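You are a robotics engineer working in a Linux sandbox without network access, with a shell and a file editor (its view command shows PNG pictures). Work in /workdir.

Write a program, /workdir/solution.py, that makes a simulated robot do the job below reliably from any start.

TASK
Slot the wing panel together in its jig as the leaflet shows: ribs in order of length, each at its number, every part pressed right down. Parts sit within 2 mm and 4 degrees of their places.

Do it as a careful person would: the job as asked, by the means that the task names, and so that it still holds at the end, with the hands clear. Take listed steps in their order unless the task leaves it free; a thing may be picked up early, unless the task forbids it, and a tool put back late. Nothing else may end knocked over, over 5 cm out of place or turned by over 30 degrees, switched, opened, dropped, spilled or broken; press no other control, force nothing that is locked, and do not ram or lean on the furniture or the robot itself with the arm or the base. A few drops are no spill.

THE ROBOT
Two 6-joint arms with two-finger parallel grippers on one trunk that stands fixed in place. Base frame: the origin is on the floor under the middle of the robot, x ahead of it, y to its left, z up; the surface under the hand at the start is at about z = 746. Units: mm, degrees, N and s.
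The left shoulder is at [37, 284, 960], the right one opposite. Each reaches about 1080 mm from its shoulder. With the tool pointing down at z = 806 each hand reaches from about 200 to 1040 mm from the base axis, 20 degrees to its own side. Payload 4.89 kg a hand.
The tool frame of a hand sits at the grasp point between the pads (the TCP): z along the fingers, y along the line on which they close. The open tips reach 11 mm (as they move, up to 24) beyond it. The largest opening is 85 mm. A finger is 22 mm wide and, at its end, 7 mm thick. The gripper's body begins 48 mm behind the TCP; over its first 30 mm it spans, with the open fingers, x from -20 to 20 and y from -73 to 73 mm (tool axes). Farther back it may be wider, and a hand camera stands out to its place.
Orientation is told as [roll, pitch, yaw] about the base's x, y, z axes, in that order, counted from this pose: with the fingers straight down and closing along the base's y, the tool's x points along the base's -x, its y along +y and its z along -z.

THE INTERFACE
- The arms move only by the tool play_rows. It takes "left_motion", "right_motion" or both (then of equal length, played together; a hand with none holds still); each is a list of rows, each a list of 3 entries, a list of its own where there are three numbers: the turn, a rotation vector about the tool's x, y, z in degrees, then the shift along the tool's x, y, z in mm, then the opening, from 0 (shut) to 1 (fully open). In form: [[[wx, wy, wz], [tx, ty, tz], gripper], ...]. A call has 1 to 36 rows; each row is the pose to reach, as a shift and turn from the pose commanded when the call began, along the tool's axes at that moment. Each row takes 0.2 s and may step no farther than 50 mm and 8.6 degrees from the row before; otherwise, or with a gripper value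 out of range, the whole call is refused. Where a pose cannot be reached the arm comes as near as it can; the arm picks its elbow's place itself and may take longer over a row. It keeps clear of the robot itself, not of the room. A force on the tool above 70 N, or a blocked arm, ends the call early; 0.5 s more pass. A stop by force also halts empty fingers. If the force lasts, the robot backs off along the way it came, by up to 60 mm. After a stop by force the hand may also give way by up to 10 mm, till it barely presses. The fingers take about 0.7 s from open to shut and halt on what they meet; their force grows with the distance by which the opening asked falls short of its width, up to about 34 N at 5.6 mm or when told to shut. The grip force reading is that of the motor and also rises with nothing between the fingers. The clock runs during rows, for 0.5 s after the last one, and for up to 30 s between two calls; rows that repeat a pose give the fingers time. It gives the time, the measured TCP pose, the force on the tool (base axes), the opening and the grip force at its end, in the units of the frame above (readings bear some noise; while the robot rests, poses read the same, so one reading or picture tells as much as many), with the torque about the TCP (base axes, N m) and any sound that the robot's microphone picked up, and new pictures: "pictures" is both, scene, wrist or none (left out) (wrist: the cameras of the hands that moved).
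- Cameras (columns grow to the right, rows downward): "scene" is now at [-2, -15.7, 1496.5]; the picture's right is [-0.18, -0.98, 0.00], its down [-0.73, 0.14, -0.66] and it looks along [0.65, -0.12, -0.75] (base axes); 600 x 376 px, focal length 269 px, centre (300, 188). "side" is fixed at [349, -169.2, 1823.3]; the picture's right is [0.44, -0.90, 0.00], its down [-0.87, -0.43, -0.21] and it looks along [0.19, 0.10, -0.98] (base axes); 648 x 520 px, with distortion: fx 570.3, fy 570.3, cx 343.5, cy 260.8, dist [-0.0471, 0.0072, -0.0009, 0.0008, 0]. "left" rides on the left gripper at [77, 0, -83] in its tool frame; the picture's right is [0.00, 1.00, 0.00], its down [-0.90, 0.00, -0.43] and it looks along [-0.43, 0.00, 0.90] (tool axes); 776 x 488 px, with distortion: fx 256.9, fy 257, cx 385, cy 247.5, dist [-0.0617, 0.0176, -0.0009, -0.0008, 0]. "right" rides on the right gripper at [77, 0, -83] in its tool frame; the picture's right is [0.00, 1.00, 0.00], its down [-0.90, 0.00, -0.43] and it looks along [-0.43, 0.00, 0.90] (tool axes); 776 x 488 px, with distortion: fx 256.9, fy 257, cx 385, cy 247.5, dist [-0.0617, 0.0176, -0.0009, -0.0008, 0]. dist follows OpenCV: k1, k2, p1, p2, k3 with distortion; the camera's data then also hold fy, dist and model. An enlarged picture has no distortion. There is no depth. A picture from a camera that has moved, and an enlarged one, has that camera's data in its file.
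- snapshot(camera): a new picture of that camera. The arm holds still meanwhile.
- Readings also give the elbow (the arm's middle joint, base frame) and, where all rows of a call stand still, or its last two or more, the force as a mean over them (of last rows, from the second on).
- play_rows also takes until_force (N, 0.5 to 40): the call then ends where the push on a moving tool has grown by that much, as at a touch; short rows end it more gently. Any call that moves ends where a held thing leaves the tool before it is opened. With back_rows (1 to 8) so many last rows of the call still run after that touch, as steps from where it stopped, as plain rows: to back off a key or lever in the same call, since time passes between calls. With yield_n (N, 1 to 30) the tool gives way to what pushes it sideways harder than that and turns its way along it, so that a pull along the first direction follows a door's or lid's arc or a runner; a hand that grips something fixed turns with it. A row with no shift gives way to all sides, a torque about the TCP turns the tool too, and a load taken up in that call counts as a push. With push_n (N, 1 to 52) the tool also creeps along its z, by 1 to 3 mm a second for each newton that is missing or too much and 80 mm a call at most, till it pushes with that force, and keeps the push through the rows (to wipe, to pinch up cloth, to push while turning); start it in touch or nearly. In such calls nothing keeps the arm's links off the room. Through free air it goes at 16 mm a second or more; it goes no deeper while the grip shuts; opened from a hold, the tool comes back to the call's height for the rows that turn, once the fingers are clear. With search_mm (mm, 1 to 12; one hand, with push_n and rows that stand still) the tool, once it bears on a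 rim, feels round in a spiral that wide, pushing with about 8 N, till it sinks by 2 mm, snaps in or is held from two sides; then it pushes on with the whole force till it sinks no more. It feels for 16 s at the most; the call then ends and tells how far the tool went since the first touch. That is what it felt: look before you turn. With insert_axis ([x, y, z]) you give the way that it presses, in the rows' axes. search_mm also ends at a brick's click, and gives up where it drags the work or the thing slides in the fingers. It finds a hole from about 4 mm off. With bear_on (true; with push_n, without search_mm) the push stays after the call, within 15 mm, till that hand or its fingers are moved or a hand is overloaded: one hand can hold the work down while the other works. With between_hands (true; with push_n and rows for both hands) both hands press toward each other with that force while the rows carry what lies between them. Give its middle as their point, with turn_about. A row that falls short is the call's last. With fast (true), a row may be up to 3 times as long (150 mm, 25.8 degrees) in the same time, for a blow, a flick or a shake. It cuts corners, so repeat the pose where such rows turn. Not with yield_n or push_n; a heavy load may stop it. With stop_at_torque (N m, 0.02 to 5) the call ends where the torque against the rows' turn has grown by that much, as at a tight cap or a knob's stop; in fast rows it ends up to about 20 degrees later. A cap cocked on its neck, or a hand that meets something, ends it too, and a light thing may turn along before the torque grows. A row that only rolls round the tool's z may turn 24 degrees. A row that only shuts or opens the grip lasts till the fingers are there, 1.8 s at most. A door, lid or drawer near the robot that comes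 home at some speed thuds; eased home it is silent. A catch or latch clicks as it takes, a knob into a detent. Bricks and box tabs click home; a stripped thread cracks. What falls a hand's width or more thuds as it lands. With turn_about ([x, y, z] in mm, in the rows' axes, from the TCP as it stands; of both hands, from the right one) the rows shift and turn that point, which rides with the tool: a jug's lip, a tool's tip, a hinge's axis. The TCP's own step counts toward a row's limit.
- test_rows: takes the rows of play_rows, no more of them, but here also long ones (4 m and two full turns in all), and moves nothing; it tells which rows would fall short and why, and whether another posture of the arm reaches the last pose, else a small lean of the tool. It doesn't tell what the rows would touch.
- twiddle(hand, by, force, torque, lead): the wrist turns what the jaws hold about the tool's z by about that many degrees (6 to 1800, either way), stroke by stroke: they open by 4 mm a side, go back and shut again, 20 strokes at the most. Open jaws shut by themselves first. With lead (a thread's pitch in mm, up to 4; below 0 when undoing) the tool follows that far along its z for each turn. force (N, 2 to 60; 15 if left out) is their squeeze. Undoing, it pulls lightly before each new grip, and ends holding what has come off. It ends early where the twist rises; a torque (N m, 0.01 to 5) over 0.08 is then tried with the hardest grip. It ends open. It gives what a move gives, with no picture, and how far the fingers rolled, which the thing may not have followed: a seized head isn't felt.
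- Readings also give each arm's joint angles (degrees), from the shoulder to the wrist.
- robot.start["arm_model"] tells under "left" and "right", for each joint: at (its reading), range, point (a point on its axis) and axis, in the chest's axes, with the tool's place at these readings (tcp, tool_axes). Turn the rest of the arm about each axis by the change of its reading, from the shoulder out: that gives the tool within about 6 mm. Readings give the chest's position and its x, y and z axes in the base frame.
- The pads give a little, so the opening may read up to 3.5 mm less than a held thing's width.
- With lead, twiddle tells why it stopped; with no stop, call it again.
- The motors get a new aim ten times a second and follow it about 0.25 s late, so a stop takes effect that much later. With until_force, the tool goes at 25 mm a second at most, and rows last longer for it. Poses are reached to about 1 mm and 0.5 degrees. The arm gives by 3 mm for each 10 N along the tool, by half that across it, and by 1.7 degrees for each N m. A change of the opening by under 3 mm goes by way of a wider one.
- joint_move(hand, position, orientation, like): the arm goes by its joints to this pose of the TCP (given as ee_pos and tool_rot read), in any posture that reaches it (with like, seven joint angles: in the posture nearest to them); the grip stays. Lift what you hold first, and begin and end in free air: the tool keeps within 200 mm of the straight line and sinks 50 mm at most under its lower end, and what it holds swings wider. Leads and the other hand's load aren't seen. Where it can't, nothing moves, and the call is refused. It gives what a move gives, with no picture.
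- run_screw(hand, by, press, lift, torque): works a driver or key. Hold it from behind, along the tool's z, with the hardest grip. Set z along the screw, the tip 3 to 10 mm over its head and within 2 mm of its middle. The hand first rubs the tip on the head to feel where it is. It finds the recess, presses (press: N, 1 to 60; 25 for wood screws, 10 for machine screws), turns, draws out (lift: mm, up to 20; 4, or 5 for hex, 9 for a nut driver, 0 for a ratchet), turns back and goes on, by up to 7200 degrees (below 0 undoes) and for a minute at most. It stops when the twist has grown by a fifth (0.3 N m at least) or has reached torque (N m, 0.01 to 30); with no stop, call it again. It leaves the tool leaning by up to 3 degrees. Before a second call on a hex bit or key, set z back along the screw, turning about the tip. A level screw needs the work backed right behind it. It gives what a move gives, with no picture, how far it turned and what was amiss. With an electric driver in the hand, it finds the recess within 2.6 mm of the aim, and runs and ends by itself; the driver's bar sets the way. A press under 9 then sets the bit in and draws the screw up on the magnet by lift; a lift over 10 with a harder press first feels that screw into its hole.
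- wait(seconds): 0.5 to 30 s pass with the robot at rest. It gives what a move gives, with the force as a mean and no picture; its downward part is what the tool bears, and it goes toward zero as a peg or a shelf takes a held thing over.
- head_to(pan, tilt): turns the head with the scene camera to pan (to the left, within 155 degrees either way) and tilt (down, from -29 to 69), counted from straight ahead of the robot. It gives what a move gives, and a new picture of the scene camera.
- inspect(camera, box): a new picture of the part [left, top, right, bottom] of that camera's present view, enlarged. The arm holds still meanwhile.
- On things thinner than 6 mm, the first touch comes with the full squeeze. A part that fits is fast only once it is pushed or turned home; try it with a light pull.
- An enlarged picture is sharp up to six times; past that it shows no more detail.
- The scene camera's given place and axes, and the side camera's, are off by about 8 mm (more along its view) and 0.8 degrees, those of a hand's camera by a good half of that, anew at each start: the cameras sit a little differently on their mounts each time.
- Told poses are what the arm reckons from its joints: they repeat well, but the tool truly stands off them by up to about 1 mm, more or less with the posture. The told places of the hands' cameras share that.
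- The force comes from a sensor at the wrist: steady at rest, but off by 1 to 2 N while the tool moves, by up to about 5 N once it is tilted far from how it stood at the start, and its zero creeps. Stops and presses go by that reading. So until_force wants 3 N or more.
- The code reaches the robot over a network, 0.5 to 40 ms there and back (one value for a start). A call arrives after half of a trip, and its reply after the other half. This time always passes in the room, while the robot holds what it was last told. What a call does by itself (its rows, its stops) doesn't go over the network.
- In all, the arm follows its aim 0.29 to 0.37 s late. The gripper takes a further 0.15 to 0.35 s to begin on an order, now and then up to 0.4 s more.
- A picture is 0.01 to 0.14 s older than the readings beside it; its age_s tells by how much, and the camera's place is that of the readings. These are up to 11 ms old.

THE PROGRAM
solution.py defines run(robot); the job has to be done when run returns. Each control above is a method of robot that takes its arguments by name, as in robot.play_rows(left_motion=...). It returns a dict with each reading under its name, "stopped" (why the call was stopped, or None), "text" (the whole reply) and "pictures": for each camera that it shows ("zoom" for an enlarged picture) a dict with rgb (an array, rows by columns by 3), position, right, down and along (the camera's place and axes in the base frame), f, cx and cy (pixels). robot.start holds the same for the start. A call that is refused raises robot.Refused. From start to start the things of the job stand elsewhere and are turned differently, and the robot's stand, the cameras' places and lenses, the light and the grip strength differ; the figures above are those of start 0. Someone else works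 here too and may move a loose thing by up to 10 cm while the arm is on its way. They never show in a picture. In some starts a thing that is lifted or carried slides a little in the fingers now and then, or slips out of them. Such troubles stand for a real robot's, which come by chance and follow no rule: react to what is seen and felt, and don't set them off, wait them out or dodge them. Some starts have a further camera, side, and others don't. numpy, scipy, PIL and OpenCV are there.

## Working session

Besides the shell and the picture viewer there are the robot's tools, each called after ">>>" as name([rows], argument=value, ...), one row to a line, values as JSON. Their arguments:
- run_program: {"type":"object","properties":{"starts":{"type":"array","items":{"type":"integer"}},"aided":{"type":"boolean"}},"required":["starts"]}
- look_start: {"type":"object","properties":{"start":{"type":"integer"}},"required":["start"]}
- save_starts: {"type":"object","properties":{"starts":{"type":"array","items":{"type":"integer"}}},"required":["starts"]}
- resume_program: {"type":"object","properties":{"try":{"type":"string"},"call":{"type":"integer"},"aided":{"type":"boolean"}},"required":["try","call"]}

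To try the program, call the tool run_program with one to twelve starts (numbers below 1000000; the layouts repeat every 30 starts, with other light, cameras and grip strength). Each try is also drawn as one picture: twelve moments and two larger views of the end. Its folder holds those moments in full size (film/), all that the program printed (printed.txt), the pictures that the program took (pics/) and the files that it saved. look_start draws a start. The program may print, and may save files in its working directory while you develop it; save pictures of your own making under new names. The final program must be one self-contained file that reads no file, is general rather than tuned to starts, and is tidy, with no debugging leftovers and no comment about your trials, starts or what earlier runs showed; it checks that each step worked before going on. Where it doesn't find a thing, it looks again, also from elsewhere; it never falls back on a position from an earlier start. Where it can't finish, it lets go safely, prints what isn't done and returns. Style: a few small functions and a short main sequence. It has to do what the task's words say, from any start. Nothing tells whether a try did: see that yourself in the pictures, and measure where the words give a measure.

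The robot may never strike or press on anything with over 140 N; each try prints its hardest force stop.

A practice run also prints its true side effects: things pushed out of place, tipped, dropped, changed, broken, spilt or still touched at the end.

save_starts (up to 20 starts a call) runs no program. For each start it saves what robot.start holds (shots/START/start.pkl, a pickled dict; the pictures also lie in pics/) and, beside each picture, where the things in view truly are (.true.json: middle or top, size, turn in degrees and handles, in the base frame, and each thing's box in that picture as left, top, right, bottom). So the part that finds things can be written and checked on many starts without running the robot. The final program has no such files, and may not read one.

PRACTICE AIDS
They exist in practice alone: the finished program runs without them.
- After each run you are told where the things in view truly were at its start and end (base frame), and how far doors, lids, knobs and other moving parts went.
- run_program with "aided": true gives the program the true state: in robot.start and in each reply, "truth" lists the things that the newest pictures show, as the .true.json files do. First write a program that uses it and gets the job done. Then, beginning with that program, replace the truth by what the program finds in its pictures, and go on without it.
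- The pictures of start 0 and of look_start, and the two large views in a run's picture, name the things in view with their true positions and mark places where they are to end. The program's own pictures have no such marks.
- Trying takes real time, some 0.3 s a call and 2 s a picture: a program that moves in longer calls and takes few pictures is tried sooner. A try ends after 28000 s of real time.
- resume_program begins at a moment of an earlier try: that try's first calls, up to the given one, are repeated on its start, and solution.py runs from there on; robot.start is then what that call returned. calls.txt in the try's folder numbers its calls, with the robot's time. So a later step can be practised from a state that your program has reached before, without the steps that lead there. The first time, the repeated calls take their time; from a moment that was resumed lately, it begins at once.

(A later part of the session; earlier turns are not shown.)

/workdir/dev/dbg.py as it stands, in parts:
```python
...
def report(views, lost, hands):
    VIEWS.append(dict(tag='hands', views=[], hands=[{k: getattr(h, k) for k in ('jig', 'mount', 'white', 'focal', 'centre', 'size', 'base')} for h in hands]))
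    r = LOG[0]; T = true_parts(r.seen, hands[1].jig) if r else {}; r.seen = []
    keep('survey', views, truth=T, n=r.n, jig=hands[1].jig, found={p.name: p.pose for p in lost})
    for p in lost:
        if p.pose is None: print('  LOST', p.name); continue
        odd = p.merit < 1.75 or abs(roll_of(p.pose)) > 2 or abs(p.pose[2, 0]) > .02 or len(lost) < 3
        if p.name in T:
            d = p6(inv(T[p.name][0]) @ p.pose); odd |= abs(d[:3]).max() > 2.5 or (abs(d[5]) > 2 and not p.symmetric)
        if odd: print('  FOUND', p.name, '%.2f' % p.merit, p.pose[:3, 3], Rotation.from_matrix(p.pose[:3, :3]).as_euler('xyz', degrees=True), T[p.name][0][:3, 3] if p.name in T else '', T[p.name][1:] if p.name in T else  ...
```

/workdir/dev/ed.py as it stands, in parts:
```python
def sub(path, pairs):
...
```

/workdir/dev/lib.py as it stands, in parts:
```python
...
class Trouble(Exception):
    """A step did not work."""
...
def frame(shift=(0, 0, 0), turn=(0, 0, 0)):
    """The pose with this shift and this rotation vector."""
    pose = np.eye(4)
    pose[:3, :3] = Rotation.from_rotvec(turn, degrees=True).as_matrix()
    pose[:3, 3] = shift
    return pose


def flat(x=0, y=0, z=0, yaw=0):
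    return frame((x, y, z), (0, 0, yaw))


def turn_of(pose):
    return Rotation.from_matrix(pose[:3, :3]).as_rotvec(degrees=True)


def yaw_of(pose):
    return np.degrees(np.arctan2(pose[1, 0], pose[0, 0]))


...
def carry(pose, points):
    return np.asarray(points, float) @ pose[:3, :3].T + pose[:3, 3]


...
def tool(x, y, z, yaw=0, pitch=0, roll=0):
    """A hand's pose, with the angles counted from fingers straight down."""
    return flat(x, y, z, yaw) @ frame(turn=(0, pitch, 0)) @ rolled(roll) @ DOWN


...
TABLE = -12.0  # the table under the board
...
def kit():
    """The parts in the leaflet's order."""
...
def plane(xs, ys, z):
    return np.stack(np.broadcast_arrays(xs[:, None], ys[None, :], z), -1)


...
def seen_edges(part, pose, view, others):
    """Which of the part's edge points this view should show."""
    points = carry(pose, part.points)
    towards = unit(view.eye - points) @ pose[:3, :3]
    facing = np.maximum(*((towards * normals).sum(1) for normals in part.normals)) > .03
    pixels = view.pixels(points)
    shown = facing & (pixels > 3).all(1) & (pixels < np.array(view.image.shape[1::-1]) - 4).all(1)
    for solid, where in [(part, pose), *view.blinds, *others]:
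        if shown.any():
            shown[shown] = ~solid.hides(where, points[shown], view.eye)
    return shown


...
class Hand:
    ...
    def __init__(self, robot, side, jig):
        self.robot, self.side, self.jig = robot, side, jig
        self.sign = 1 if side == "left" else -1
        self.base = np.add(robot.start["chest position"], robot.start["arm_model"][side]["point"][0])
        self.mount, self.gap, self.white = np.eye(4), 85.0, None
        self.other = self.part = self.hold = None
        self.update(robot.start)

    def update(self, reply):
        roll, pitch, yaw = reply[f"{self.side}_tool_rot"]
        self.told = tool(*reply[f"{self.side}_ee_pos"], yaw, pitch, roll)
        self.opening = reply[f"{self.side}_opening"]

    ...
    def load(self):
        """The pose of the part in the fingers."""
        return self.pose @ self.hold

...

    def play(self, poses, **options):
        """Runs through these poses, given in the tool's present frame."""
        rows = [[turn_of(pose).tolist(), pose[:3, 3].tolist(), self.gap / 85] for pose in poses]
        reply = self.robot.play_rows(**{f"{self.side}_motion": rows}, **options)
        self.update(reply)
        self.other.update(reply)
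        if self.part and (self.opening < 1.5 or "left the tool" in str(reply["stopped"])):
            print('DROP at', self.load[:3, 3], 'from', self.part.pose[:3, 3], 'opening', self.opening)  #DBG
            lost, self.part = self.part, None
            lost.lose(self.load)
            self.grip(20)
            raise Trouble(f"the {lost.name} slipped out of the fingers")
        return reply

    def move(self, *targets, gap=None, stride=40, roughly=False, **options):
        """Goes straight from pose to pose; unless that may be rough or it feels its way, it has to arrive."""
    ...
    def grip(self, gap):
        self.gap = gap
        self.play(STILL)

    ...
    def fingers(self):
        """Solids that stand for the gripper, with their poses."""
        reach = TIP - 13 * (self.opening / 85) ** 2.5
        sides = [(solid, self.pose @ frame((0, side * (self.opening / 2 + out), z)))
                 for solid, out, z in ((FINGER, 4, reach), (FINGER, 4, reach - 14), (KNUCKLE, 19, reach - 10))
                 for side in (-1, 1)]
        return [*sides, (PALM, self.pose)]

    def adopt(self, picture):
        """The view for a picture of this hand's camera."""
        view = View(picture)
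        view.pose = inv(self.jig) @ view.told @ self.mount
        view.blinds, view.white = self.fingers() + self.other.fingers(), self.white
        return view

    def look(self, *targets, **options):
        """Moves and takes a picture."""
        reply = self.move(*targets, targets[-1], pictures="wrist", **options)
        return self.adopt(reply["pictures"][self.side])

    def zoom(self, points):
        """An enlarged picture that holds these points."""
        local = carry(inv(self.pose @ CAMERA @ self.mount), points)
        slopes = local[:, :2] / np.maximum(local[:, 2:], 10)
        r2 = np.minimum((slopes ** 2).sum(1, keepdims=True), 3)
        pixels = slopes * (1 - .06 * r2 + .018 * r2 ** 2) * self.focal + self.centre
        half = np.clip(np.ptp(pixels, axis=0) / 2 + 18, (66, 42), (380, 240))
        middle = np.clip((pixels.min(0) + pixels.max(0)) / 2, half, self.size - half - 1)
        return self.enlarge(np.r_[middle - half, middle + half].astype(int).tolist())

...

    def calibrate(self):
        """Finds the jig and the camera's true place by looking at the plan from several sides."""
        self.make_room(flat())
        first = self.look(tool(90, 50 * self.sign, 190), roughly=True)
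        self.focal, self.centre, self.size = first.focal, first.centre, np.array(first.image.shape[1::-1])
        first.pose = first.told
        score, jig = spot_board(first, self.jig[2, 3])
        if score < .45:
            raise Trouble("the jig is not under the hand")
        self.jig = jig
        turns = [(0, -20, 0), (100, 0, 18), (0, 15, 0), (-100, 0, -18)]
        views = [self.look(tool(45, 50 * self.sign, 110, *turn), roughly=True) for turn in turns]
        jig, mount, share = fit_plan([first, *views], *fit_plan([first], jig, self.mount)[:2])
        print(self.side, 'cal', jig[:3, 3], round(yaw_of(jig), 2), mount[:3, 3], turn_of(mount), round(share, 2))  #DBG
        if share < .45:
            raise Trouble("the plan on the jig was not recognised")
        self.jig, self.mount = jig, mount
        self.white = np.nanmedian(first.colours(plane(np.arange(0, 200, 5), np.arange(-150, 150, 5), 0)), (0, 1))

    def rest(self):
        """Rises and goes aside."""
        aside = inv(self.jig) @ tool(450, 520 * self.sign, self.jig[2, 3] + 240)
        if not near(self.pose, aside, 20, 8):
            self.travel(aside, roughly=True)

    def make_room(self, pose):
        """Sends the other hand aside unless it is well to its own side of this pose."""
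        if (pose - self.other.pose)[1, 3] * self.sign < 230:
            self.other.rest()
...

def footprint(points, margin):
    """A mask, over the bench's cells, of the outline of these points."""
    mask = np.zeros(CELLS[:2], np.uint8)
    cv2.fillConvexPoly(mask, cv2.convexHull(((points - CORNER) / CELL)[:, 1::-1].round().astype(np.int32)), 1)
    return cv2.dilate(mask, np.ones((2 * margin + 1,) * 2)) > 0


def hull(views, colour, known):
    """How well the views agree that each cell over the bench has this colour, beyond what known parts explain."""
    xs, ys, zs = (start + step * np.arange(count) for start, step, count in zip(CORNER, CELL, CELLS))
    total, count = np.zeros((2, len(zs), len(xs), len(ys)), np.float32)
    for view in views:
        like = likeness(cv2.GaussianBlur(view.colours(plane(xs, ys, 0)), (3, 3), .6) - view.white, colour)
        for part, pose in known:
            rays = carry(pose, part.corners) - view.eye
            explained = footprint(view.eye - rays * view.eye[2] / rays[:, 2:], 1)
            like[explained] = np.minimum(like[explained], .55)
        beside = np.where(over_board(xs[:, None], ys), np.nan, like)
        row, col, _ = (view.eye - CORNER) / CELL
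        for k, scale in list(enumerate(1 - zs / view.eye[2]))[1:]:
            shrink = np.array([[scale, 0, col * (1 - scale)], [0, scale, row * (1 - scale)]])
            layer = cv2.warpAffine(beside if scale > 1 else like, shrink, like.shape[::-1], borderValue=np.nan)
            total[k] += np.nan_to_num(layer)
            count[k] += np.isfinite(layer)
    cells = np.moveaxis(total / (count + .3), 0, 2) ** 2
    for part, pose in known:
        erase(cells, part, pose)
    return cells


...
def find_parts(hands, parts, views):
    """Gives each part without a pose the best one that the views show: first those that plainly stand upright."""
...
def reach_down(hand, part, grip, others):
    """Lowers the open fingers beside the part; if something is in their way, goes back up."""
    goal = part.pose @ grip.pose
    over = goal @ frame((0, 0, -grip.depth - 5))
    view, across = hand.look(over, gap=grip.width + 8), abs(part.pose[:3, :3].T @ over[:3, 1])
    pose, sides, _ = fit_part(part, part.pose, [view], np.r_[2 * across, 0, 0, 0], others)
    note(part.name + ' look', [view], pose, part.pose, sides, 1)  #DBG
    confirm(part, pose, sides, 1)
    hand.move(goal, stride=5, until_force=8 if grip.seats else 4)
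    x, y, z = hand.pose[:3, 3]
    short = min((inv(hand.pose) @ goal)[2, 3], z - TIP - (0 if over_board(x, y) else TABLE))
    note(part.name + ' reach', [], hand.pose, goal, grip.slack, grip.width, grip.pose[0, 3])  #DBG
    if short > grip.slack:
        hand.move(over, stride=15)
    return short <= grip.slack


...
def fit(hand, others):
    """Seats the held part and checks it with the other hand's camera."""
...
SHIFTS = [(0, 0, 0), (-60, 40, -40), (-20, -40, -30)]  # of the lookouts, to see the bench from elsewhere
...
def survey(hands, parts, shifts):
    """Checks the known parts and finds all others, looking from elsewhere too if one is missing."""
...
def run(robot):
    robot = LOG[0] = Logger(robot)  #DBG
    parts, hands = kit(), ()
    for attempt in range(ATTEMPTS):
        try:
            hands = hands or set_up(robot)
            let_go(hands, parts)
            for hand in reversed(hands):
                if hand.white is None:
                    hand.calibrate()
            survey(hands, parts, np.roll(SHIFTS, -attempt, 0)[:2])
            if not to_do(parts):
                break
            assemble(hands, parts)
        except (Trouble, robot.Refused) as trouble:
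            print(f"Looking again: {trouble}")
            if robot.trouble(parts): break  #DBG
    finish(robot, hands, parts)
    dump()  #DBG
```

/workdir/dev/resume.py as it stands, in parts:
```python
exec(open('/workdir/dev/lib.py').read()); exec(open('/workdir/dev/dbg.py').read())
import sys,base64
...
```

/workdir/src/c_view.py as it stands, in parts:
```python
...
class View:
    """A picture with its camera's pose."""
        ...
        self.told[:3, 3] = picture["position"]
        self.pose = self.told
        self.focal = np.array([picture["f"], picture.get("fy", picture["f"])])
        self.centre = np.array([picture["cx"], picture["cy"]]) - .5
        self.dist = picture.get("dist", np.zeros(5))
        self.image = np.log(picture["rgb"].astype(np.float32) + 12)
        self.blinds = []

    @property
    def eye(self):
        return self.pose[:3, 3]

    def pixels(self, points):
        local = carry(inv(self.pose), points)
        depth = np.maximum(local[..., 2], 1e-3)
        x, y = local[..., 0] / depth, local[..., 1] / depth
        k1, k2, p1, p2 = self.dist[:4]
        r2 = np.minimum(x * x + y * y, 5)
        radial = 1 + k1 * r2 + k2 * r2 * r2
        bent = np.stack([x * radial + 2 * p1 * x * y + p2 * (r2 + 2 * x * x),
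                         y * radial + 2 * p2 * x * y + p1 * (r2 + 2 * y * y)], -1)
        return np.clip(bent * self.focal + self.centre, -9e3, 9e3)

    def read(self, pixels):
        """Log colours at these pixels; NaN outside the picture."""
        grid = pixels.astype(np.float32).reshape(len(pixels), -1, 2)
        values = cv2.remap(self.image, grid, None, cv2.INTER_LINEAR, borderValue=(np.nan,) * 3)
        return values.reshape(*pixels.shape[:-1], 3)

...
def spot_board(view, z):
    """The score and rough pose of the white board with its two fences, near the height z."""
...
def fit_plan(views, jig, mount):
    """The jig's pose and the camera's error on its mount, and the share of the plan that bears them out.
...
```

```bash
cd /workdir; cat > /tmp/e4.py <<'EOF'
import sys; sys.path.insert(0,'/workdir/dev')
from ed import sub
S='/workdir/src/'
sub(S+'e_hand.py', [
('''        self.mount, self.gap, self.white = np.eye(4), 85.0, None
''','''        self.lens = View(robot.start["pictures"][side])
        self.mount, self.gap, self.calibrated = np.eye(4), 85.0, False
'''),
('''    def play(self, poses, **options):
        """Runs through these poses, given in the tool's present frame."""
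        rows = [[turn_of(pose).tolist(), pose[:3, 3].tolist(), self.gap / 85] for pose in poses]
        reply = self.robot.play_rows(**{f"{self.side}_motion": rows}, **options)
        self.update(reply)
        self.other.update(reply)
''','''    def send(self, poses, **options):
        """Runs through these poses, given in the tool's present frame."""
        rows = [[turn_of(pose).tolist(), pose[:3, 3].tolist(), self.gap / 85] for pose in poses]
        reply = self.robot.play_rows(**{f"{self.side}_motion": rows}, **options)
        self.update(reply)
        self.other.update(reply)
        return reply

    def play(self, poses, **options):
        """Runs through these poses and checks that the arm met nothing hard and still holds its part."""
        reply = self.send(poses, **options)
        if "passed its limit" in str(reply["stopped"]) or "was blocked" in str(reply["stopped"]):
            self.send([frame(self.pose[2, :3] * up) for up in range(20, 201, 20)], until_force=25)
            raise Trouble(f"the {self.side} arm met something and has drawn back")
'''),
('''        view.blinds, view.white = self.fingers() + self.other.fingers(), self.white
        return view

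    def look(self, *targets, **options):
        """Moves and takes a picture."""
        reply = self.move(*targets, targets[-1], pictures="wrist", **options)
        return self.adopt(reply["pictures"][self.side])
''','''        view.blinds = self.fingers() + self.other.fingers()
        return view

    def look(self, target, points, **options):
        """Comes to rest at this pose and takes an enlarged picture of these points."""
        self.move(target, target, **options)
        return self.zoom(points)
'''),
('''r2 ** 2) * self.focal + self.centre
''','''r2 ** 2) * self.lens.focal + self.lens.centre
'''),
('''half, self.size - half - 1)''','''half, self.lens.size - half - 1)'''),
(('    def calibrate(self):', '    def rest(self):'),
'''    def calibrate(self, shift):
        """Finds the jig and the camera's true place by looking at the plan from several sides."""
        self.make_room(flat())
        aside = flat(shift[0] / 3, shift[1] / 3 + 50 * self.sign)
        reply = self.move(*[aside @ tool(90, 0, 190)] * 2, roughly=True, pictures="wrist")
        score, jig = spot_board(View(reply["pictures"][self.side]), self.jig[2, 3])
        if score < .45:
            raise Trouble("the jig is not under the hand")
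        self.jig = jig
        patch = [(x, y, 0) for x in (10, 140) for y in (-70, 70)]
        turns = [(0, -20, 0), (100, 0, 18), (0, 15, 0), (-100, 0, -18)]
        views = [self.zoom(patch), *(self.look(aside @ tool(45, 0, 110, *turn), patch, roughly=True) for turn in turns)]
        fits = [fit_plan(views, *fit_plan(views[:1], jig @ flat(y=y), self.mount)[:2]) for y in range(-38, 39, 19)]
        jig, mount, share = max(fits, key=lambda fit: fit[2])
        print(self.side, 'cal', jig[:3, 3], round(yaw_of(jig), 2), mount[:3, 3], turn_of(mount), np.array([f[2] for f in fits]))  #DBG
        if share < .12:
            raise Trouble("the plan on the jig was not recognised")
        self.jig, self.mount, self.calibrated = jig, mount, True

'''),
])
sub(S+'c_view.py', [
('''    @property
    def eye(self):
        return self.pose[:3, 3]
''','''    @property
    def eye(self):
        return self.pose[:3, 3]

    @property
    def size(self):
        return np.array(self.image.shape[1::-1])
'''),
])
sub(S+'d_fit.py', [('np.array(view.image.shape[1::-1]) - 4','view.size - 4')])
sub(S+'f_find.py', [
('''def footprint(points, margin):
''','''def white_of(view):
    """The log colour of white in this view, judged by the brown table in front of the jig."""
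    front = plane(np.arange(-200, -45, 5), np.arange(-480, 620, 5), TABLE)
    colours = view.colours(front)[abs(front[..., 1] - view.eye[1]) < 170]
    return np.nanmedian(colours, 0) + (.47, .66, .8)


def open_bench(x, y):
    """Where parts can lie: not as far back as the leaflet behind the jig or the wiring station beside it."""
    return (x < np.select([y < -230, y < 430], [410, 265], 185)) & (x > -255) & (abs(y) < 615)


def footprint(points, margin):
'''),
('- view.white, colour)','- white_of(view), colour)'),
('''    cells = np.moveaxis(total / (count + .3), 0, 2) ** 2
''','''    cells = np.moveaxis(total / (count + .3) * open_bench(xs[:, None], ys), 0, 2) ** 2
'''),
])
sub(S+'g_work.py', [
('''    view, across = hand.look(over, gap=grip.width + 8), abs(part.pose[:3, :3].T @ over[:3, 1])
''','''    view = hand.look(over, carry(over, [[-20, 0, 35], [110, 0, 35]]), gap=grip.width + 8)
    across = abs(part.pose[:3, :3].T @ over[:3, 1])
'''),
])
sub(S+'h_main.py', [
('''            for hand in reversed(hands):
                if hand.white is None:
                    hand.calibrate()
            survey(hands, parts, np.roll(SHIFTS, -attempt, 0)[:2])
''','''            shifts = np.roll(SHIFTS, -attempt, 0)[:2]
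            for hand in reversed(hands):
                if not hand.calibrated:
                    hand.calibrate(shifts[0])
            survey(hands, parts, shifts)
'''),
])
sub('/workdir/dev/dbg.py', [("('jig', 'mount', 'white', 'focal', 'centre', 'size', 'base')","('jig', 'mount', 'base')")])
EOF
python /tmp/e4.py; dev/build.sh; cat dev/resume.py; cd dev; cat > t26.py <<'EOF'
# offline finder on dev/sv/*: per part the pass in which it is found, merit, error; best false merit
exec(open('/workdir/dev/lib.py').read()); exec(open('/workdir/dev/dbg.py').read())
import glob,sys,os
from multiprocessing import Pool
if os.environ.get('OLDW'): white_of=lambda v:v.white
if os.environ.get('PATCH'): exec(open(os.environ['PATCH']).read())
def err(p,pose,T):
    return min(abs(carry(pose@flat(yaw=y)-T,p.corners)).max() for y in (0,180)[:1+p.symmetric])
def one(d):
    e=load(d)[0]; T=e['truth']; parts=kit(); G=[]; log=[]
    global glance,candidates
    def glance(h,part,pose,o):
        ok=norm((pose@flat(z=8)-T[part.name][0]@flat(z=8))[:2,3])<15; G.append(part.name+('+' if ok else '-')); return pose if ok else None
    c0=globals().get('c00',candidates); globals()['c00']=c0
    def candidates(part,*a):
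        for m,p,pose in c0(part,*a): log.append((p.name,m,err(p,pose,T[p.name][0]),norm((pose-T[p.name][0])[:2,3]))); yield m,p,pose
    t=time.time(); find_parts(None,parts,e['views'])
    s=d[3:].rjust(4)+' %2.0fs '%(time.time()-t)
    for p in parts:
        s+=' LOST ' if p.pose is None else ' %.2f%s'%(p.merit,' ' if err(p,p.pose,T[p.name][0])<4 else '!(%.0f)'%err(p,p.pose,T[p.name][0]))
    return s+' '+' '.join(G)
if __name__=='__main__':
    D=['sv/'+a for a in sys.argv[1:]] or sorted(glob.glob('sv/*'))
    for t in Pool(2).imap(one,D): print(t,flush=True)
EOF
OMP_NUM_THREADS=1 python t26.py 2>&1 | grep -v "Warn\|fnb"
```

```text
exec(open('/workdir/dev/lib.py').read()); exec(open('/workdir/dev/dbg.py').read())
import sys,base64
L=pickle.load(open('/workdir/runs/'+sys.argv[1]+'/views.pkl','rb')); N=int(sys.argv[2])
hands=[e for e in L if e['tag']=='hands'][0]['hands']; st=[e for e in L if e['tag']=='state' and e['n']<=N][-1]
print('state of call',st['n'],[n for n,v in st['parts'].items() if v[1]])
blob=base64.b64encode(pickle.dumps((hands,st['parts'],pickle.load(open('/workdir/shots/0/start.pkl','rb'))['arm_model']))).decode()
open('/workdir/dev/res.py','w').write(f'''
import base64
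_H,_P,_A=pickle.loads(base64.b64decode("{blob}")); _kit=kit
def kit():
    parts=_kit()
    for p in parts: p.pose,p.done,p.last=(*_P[p.name],None)[:3]
    return parts
def set_up(robot):
    robot.start=dict(robot.start,arm_model=_A); robot.start.setdefault("chest position",[0,0,960]); robot.n={N}
    hands=[Hand(robot,s,np.eye(4)) for s in ("left","right")]
    for h,o,d in zip(hands,hands[::-1],_H): h.other=o; h.__dict__.update(d); h.gap=min(85,h.opening)
    return hands
''')
 202 61s  2.05  2.13  2.23  2.32  2.07  2.14  2.23  2.02  2.16  2.12  2.12  1.93  2.04  2.29  
 203 59s  1.98  2.02  1.87  1.97  2.10  2.19  2.30  2.24  2.24  2.13  2.20  2.11  2.15  2.14  
 215 58s  1.86  2.11  1.96  2.13  2.10  2.03  2.21  2.09  2.06  2.03  2.05  1.97  1.95  2.10  
 220 60s  1.84  1.90  1.81  2.02  2.10  2.14  2.22  2.17  2.20  2.15  2.15  2.01  2.07  1.96  
 227 56s  1.85  2.18  1.85  2.05  2.09  2.11  2.20  2.18  2.24  2.12  2.12  2.04  2.07  2.01  
 237 118s  1.74  1.83  1.51!(325) 1.83  1.99  2.02  2.04  1.91  2.05  1.94  2.01  1.81  1.89  1.23!(23) leading edge+ top spar+
 239 77s  1.78  1.98  2.22  2.20  1.97  2.03  2.16  2.02  2.18  2.05  1.95  1.82  1.97  2.15  
 248 56s  1.93  1.98  1.95  2.19  2.11  2.16  2.27  2.20  2.20  2.16  2.20  2.09  2.15  2.11  
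 259 76s  1.82  1.98  1.75!(329) 2.08  1.99  2.05  2.12  2.01  2.16  2.03  1.97  1.90  2.01  2.04  leading edge+
 266 111s  1.81  1.93  1.91!(4) 2.24  1.72  1.62  1.79  1.84  1.62  1.66  1.88  1.82  1.87  2.13  rib 2+ rib 5+
  74 54s  1.82  1.99  1.86  2.17  2.04  2.17  2.22  2.19  2.17  2.04  2.08  2.05  2.02  2.04  
  83 64s  1.87  1.94  1.66!(331) 1.98  2.08  2.11  2.31  2.15  2.16  2.17  2.21  2.08  2.22  2.05  
```

```bash
cd /workdir; ls; ls src dev; wc -l src/*; cat dev/build.sh dev/final.sh
```

```text
dev
pics
runs
shots
solution.py
src
start0
dev:
base1.py
base2.py
base3.py
build.sh
cal0.py
cams.pkl
dbg.py
drops.py
ed.py
explore_head.py
final.sh
final1.py
good1.py
good2.py
ik.py
lib.py
lint.py
mont.py
p1.py
p2.py
prep.py
prof.py
res.py
resume.py
score.py
show.py
sum.py
sv
t1.py
t10.py
t11.py
t12.py
t13.py
t14.py
t15.py
t16.py
t17.py
t18.py
t19.py
t2.py
t20.py
t21.py
t22.py
t23.py
t24.py
t25.py
t26.py
t3.py
t4.py
t5.py
t6.py
t7.py
t8.py
t9.py
x1.py
x2.py
x3.py

src:
a_geom.py
b_kit.py
c_view.py
d_fit.py
e_hand.py
f_find.py
g_work.py
h_main.py
   78 src/a_geom.py
  166 src/b_kit.py
  127 src/c_view.py
   83 src/d_fit.py
  182 src/e_hand.py
  194 src/f_find.py
  321 src/g_work.py
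  111 src/h_main.py
 1262 total
#!/bin/bash
# build.sh [extra files]: concatenates src into solution.py (lib.py is the same, for offline use)
cd /workdir; cat src/[a-y]_*.py > dev/lib.py; cat dev/lib.py "$@" > solution.py
#!/bin/bash
# final.sh: builds the tidy solution.py (no debug lines)
cd /workdir
python - <<'PY'
import glob,re
parts=[''.join(l for l in open(f) if '#DBG' not in l).strip('\n') for f in sorted(glob.glob('src/[a-y]_*.py'))]
open('solution.py','w').write('\n\n\n'.join(parts)+'\n')
PY
```

```bash
cd /workdir; cat src/a_*.py src/b_*.py src/c_*.py
```

```text
"""Slots the wing panel together in its jig.

Both hand cameras are calibrated on the plan that is printed on the jig, and all work is then
done in the jig's frame: x along the ribs from their noses, y towards rib 1, z up from the
board. The parts are found by their colours and shapes, and each is looked at before it is
taken, in the fingers and once it is down. After any trouble the bench is looked over anew.
Units are mm, degrees and N; poses are 4 x 4 matrices.
"""
from contextlib import suppress
from itertools import islice

import cv2
import numpy as np
from numpy.linalg import inv, norm
from scipy.ndimage import gaussian_filter1d
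from scipy.optimize import least_squares
from scipy.spatial.transform import Rotation


class Trouble(Exception):
    """A step did not work."""


# ---------------------------------------------------------------- frames

def frame(shift=(0, 0, 0), turn=(0, 0, 0)):
    """The pose with this shift and this rotation vector."""
    pose = np.eye(4)
    pose[:3, :3] = Rotation.from_rotvec(turn, degrees=True).as_matrix()
    pose[:3, 3] = shift
    return pose


def flat(x=0, y=0, z=0, yaw=0):
    return frame((x, y, z), (0, 0, yaw))


def turn_of(pose):
    return Rotation.from_matrix(pose[:3, :3]).as_rotvec(degrees=True)


def yaw_of(pose):
    return np.degrees(np.arctan2(pose[1, 0], pose[0, 0]))


def roll_of(pose):
    return np.degrees(np.arctan2(pose[2, 1], pose[2, 2]))


def rolled(angle):
    return frame(turn=(angle, 0, 0))


def carry(pose, points):
    return np.asarray(points, float) @ pose[:3, :3].T + pose[:3, 3]


def near(pose, other, mm, degrees):
    return norm((pose - other)[:3, 3]) < mm and norm(turn_of(inv(pose) @ other)) < degrees


def raised(pose, z):
    """The pose, lifted to at least this height."""
    return flat(z=max(0, z - pose[2, 3])) @ pose


def unit(vectors):
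    return vectors / (norm(vectors, axis=-1, keepdims=True) + 1e-12)


DOWN = frame(turn=(0, 180, 0))


def tool(x, y, z, yaw=0, pitch=0, roll=0):
    """A hand's pose, with the angles counted from fingers straight down."""
    return flat(x, y, z, yaw) @ frame(turn=(0, pitch, 0)) @ rolled(roll) @ DOWN


# ---------------------------------------------------------------- the kit

STATIONS = 152.0 - 38 * np.arange(9)  # y of ribs 1 to 9
SWEEP = np.degrees(np.arctan2(9, 38))  # of the trailing edge
BENCH = 750.0  # rough height of the board over the floor
TABLE = -12.0  # the table under the board
TIP = 24.0  # shut fingertips beyond the TCP


class Solid:
    """A prism: an outline in the x-z plane with a depth along y, then mapped by axes."""

    def __init__(self, outline, depth, axes=np.eye(3)):
        self.outline, self.axes = np.array(outline, float), np.array(axes, float)
        self.low = np.insert(self.outline.min(0), 1, -depth / 2)
        self.high = np.insert(self.outline.max(0), 1, depth / 2)
        mask = np.zeros((np.ceil(np.ptp(self.outline, axis=0)[::-1] * 4) + 3).astype(int), np.uint8)
        cv2.fillPoly(mask, [np.round((self.outline - self.low[::2]) * 4 + 1).astype(np.int32)], 1)
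        self.mask = cv2.erode(mask, np.ones((3, 3)))

    def hides(self, pose, points, eye):
        """Which points this solid, standing at pose, hides from the eye."""
        start, end = (carry(inv(pose), p) @ inv(self.axes).T for p in (points, eye))
        ray = end - start + 1e-9
        bounds = (np.array([self.low + .05, self.high - .05])[:, None] - start) / ray
        enter, leave = np.maximum(bounds.min(0).max(1), 0), np.minimum(bounds.max(0).min(1), 1)
        hit = enter < leave
        share = np.linspace(enter[hit], leave[hit], 15)[..., None]
        cells = (((start[hit] + share * ray[hit]) - self.low) * 4 + 1.5).astype(int)
        hit[hit] = self.mask[cells[..., 2], cells[..., 0]].any(0)
        return hit


class Part(Solid):
    """A piece of the kit: x along it, y across, z up.

    grip is where the fingertips go (x, z), lift the height from which it is lowered into its
    place, and yaws and rolls are the turns after which it looks much the same.
    """

    def __init__(self, name, place, outline, depth, axes=np.eye(3), bevel=0.0, grip=(0, .7), lift=14,
                 yaws=(0,), rolls=(0,), symmetric=False):
        super().__init__(outline, depth, axes)
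        self.name, self.place, self.grip, self.lift, self.symmetric = name, place, grip, lift, symmetric
        self.places = [place, place @ flat(yaw=180)][:1 + symmetric]
        self.pose, self.last, self.done = None, None, False
        corners, half = np.insert(self.outline, 1, 0, axis=1), np.array([0, depth / 2, 0])
        self.corners = np.r_[corners - half, corners + half] @ self.axes.T
        self.length, self.width, self.height = np.ptp(self.corners, axis=0)
        self.long = self.length > 200
        middle = flat(z=self.height / 2)
        self.likenesses = [middle @ flat(yaw=yaw) @ rolled(roll) @ inv(middle) for yaw in yaws for roll in rolls]
        self.spots = grip[0] + np.array([0, -38, 38, -76, 76] if self.long else [0])
        self.ends = (np.array([self.low, self.high]) * abs(self.axes[0]).round()).sum(1)
        self.colour = "black" if name == "top spar" else "wood"
        self.points, self.tangents, self.normals = self.edges(corners, half, bevel)
        self.inside, self.outside, self.outward = self.probes()

    def edges(self, corners, half, bevel):
        """Points along the part's edges, their directions, and the normals of the two faces that meet there."""
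        outward = unit(np.cross([0, 1, 0], np.roll(corners, -1, 0) - corners))
        corners[:, 2] = np.maximum(corners[:, 2], bevel)
        edges = [(c + s * half, run, n, (0, s, 0)) for s in (-1, 1)
                 for c, run, n in zip(corners, np.roll(corners, -1, 0) - corners, outward) if norm(run) > 3]
        edges += [(c - half, 2 * half, n, m) for c, n, m in zip(corners, outward, np.roll(outward, 1, 0))
                  if n @ m < .89]
        rows = []
        for start, run, one, other in edges:
            count = int(max(2, norm(run) / (6 if norm(run) > 20 else 2)))
            rows += [(start + run * (k + .5) / count, run, one, other) for k in range(count)]
        points, runs, *normals = np.array(rows).transpose(1, 0, 2)
        return points @ self.axes.T, unit(runs @ self.axes.T), unit(np.array(normals) @ inv(self.axes))

    def probes(self):
        """Points just inside and just outside the part, and the ways out. The last two are at its ends."""
        lengthwise = np.flatnonzero(abs(self.tangents[:, 0]) > .8)
        chosen = lengthwise[np.linspace(0, len(lengthwise) - 1, 37).astype(int)]
        one, other = self.normals[:, chosen]
        inside = self.points[chosen] - (one + other) * 1.3
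        core = inside[inside[:, 2] > 3] * (1, .5, .55)
        ends, out = np.array([[x, 0, 5] for x in self.ends]), np.array([[-3, 0, 0], [3, 0, 0]])
        outside = np.r_[inside + 5 * one, inside + 5 * other, ends + out]
        return np.r_[inside, core, ends - out], outside, np.r_[one, other]

    def lose(self, last):
        """Notes that it has to be looked for anew, and where it last was."""
        self.pose, self.last = None, last

    def seated(self, pose, margin=0.0):
        """Whether this pose is right down in its place."""
        turned = self.symmetric and pose[:3, 0] @ self.place[:3, 0] < 0
        errors = carry(pose @ flat(yaw=180 * turned) - self.place, self.corners)
        return max(norm(errors[:, :2].mean(0)), abs(errors[:, :2]).max() - 2.3, errors[:, 2].max()) < 1.8 + margin


def notched_spar(name, height, x):
    notch = [(3.2, height), (2.2, height - 1), (2.2, height / 2)]
    notch += [(-a, b) for a, b in notch[::-1]]
    top = [(y + a, b) for y in STATIONS for a, b in notch]
    outline = [(-165, 0), (165, 0), (165, height), *top, (-165, height)]
    return Part(name, flat(x, 0, 0, 90), outline, 4, grip=(0, 2), rolls=(0, 180), symmetric=True)


def edge_strip(name, place, length, top, rolls, skew=0.0):
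    side = top[0][0]
    section = [(-side, 1), (1 - side, 0), (side - 1, 0), (side, 1), *top]
    return Part(name, place, section, length, [[skew, 1, 0], [1, 0, 0], [0, 0, 1]], yaws=(0, 180), rolls=rolls)


def rib(number):
    length, height = 180 - 9 * number, 31 - number
    nose, tail = -45.4, length - 45.4
    under = [(x + a, b) for x, depth in ((-22, 9.2), (24, 6.7))
             for a, b in ((-2.2, 0), (-2.2, depth), (2.2, depth), (2.2, 0))]
    outline = [(nose, 0), *under, (tail, 0), (tail, 8.5), (.74 * length - 62, .82 * height),
               (8, .98 * height), (2.2, .985 * height), (2.2, 11), (-2.2, 11), (-2.2, .993 * height),
               (-9.5, height), (-23.5, .96 * height), (-36, .8 * height), (nose, .46 * height)]
    return Part(f"rib {number}", flat(46, STATIONS[number - 1]), outline, 4, bevel=1, grip=(1, 8), lift=23)


def kit():
    """The parts in the leaflet's order."""
    return [notched_spar("main spar", 18, 24), notched_spar("rear spar", 13, 70),
            edge_strip("leading edge", flat(-5, 0, 0, 90), 330,
                       [(5, 5.2), (3, 9), (-1, 11.5), (-5, 12)], (0, 90, 180, -90)),
            edge_strip("trailing edge", flat(144.2, 0, 0, 90 - SWEEP), 339.1,
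                       [(7.8, 8.4), (-7.8, 4)], (0, 180), skew=-9 / 38),
            *(rib(number) for number in range(1, 10)),
            Part("top spar", flat(46, 0, 11, 90), [(-165, 0), (165, 0), (165, 20.3), (-165, 11.8)], 4,
                 bevel=.9, grip=(19, 3), lift=24, yaws=(0, 180))]


def around(part, parts):
    """The other parts that have been found, with their poses."""
    return [(other, other.pose) for other in parts if other is not part and other.pose is not None]


def plane(xs, ys, z):
    return np.stack(np.broadcast_arrays(xs[:, None], ys[None, :], z), -1)


def obstacles(others):
    """Points on the jig's board and fences and on these parts."""
    slabs = [(-39, 215, -185, 185, -2.5), (-20, 205, 166, 176, 8), (-20, 122, -176, -166, 8)]
    jig = [plane(np.arange(x0, x1 + 1, 5), np.arange(y0, y1 + 1, 5), z).reshape(-1, 3) for x0, x1, y0, y1, z in slabs]
    return np.concatenate(jig + [carry(pose, other.points) for other, pose in others])


def over_board(x, y):
    return (abs(x - 88) < 127) & (abs(y) < 185)


def printed_plan():
    """Points between the plan's double lines: x, y, the direction across, the lines' distance."""
    rows = [(x, y, 0, 1, 4) for k, y in enumerate(STATIONS) for x in np.arange(8, 165 - 9 * k, 6)
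            if min(abs(x - 24), abs(x - 70)) > 7]
    rows += [(x, y - along, 1, 0, gap) for x, gap in ((-5, 10), (24, 4), (70, 4))
             for y in STATIONS[1:7] for along in (9, 15, 22, 29)]
    across = unit(np.array([38, -9]))
    rows += [(144.2 + y * 9 / 38, y, *across, 15.6) for y in np.arange(-112, 113, 7)]
    return np.array(rows)


PLAN = printed_plan()


# ---------------------------------------------------------------- pictures and the jig

class View:
    """A picture with its camera's pose."""

    def __init__(self, picture):
        self.told = np.eye(4)
        axes = np.transpose([picture["right"], picture["down"], picture["along"]])
        self.told[:3, :3] = Rotation.from_matrix(axes).as_matrix()
        self.told[:3, 3] = picture["position"]
        self.pose = self.told
        self.focal = np.array([picture["f"], picture.get("fy", picture["f"])])
        self.centre = np.array([picture["cx"], picture["cy"]]) - .5
        self.dist = picture.get("dist", np.zeros(5))
        self.image = np.log(picture["rgb"].astype(np.float32) + 12)
        self.blinds = []

    @property
    def eye(self):
        return self.pose[:3, 3]

    @property
    def size(self):
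        return np.array(self.image.shape[1::-1])

    def pixels(self, points):
        local = carry(inv(self.pose), points)
        depth = np.maximum(local[..., 2], 1e-3)
        x, y = local[..., 0] / depth, local[..., 1] / depth
        k1, k2, p1, p2 = self.dist[:4]
        r2 = np.minimum(x * x + y * y, 5)
        radial = 1 + k1 * r2 + k2 * r2 * r2
        bent = np.stack([x * radial + 2 * p1 * x * y + p2 * (r2 + 2 * x * x),
                         y * radial + 2 * p2 * x * y + p1 * (r2 + 2 * y * y)], -1)
        return np.clip(bent * self.focal + self.centre, -9e3, 9e3)

    def read(self, pixels):
        """Log colours at these pixels; NaN outside the picture."""
        grid = pixels.astype(np.float32).reshape(len(pixels), -1, 2)
        values = cv2.remap(self.image, grid, None, cv2.INTER_LINEAR, borderValue=(np.nan,) * 3)
        return values.reshape(*pixels.shape[:-1], 3)

    def colours(self, points):
        return self.read(self.pixels(points))


def peak(values, index):
    """The offset of a sampled peak from its index."""
    before, at, after = values[index - 1:index + 2]
    return (after - before) / (2 * (2 * at - before - after) + 1e-9)


def spot_board(view, z):
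    """The score and rough pose of the white board with its two fences, near the height z."""
    cell, centre = 5.0, np.array([88, 0, 0])
    xs, ys = np.arange(150, 1250, cell), np.arange(-900, 900, cell)
    blue = view.colours(plane(xs, ys, z))[..., 2]
    blue = np.nan_to_num(blue, nan=np.nanmedian(blue))
    span = np.arange(-48, 49) * cell
    best = (0, None)
    for yaw in np.arange(-40, 41, 2):
        x, y, _ = np.moveaxis(carry(flat(yaw=-yaw), plane(span, span, 0)) + centre, -1, 0)
        board = over_board(x, y)
        fence = (abs(abs(y) - 171) < 6) & (x > -20) & (x < np.where(y > 0, 205, 122))
        rim = (abs(x - 88) < 152) & (abs(y) < 207)
        wanted = np.where(board & ~fence, 1 / (board & ~fence).sum(), 0)
        wanted -= np.where(rim & (wanted == 0), 1 / (rim & (wanted == 0)).sum(), 0)
        score = cv2.matchTemplate(blue, wanted.astype(np.float32), cv2.TM_CCORR)
        row, col = np.unravel_index(score.argmax(), score.shape)
        if score[row, col] > best[0]:
            best = score[row, col], flat(xs[row + 48], ys[col + 48], z, yaw) @ flat(*-centre)
    return best


def plan_rays(view, reach):
    """Finds the printed double lines near where they should be: their numbers and rays."""
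    across = np.arange(-reach - 11, reach + 11.1, .25)
    shifts = np.arange(-reach, reach + .1, .25)
    middle, normal = np.insert(PLAN[:, :2], 2, 0, 1), np.insert(PLAN[:, 2:4], 2, 0, 1)
    grid = (middle[:, None, None] + normal[:, None, None] * across[:, None, None]
            + np.cross(normal, [0, 0, 1])[:, None, None] * np.arange(-2, 3)[:, None])
    grey = view.colours(grid).mean((2, 3))
    lines = np.maximum(gaussian_filter1d(grey, 2.4, order=2) * 16, 0)
    paper = gaussian_filter1d(grey, 4)
    numbers, found = [], []
    for i, gap in enumerate(PLAN[:, 4]):
        pair = np.sqrt(np.interp(shifts - gap / 2, across, lines[i]) * np.interp(shifts + gap / 2, across, lines[i]))
        k = pair.argmax()
        ground = paper[i, abs(across - shifts[k]) < gap / 2 + 2]
        if 0 < k < len(shifts) - 1 and pair[k] > .015 and ground.min() > 4.2 and np.ptp(ground) < .35:
            numbers.append(i)
            found.append(middle[i] + normal[i] * (shifts[k] + peak(pair, k) / 4))
    return np.array(numbers, int), carry(inv(view.pose), np.reshape(found, (-1, 3)))


def plan_misses(camera, numbers, rays):
    """By how much these rays miss their lines on the plan."""
    rays = rays @ camera[:3, :3].T
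    hits = camera[:2, 3] - rays[:, :2] * (camera[2, 3] / rays[:, 2:])
    return ((hits - PLAN[numbers, :2]) * PLAN[numbers, 2:4]).sum(1)


def fit_plan(views, jig, mount):
    """The jig's pose and the camera's error on its mount, and the share of the plan that bears them out.

    The slanted lines of the trailing edge count on their own, as they alone tell one rib's place from the next.
    """
    def poses(v):
        return jig @ flat(*v[:4]), frame(v[4:7], v[7:])

    def misses(v):
        board, error = poses(v)
        return np.concatenate([plan_misses(inv(board) @ view.told @ error, *found)
                               for view, found in zip(views, seen)])

    values = np.r_[0, 0, 0, 0, mount[:3, 3], turn_of(mount)]
    for reach in (13, 9, 4, 2, 1.5):
        for view in views:
            view.pose = inv(poses(values)[0]) @ view.told @ poses(values)[1]
        seen = [plan_rays(view, reach) for view in views]
        values = least_squares(lambda v: np.r_[misses(v), v[4:7] * .02, v[7:] * .2, v[:4] * .002], values,
                               loss="cauchy", f_scale=reach / 8).x
    met = np.concatenate([numbers for numbers, _ in seen])[abs(misses(values)) < .4]
    shares, slanted = np.bincount(met, minlength=len(PLAN)) / len(views), PLAN[:, 4] > 12
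    return *poses(values), min(shares[slanted].mean(), shares[~slanted].mean())
```

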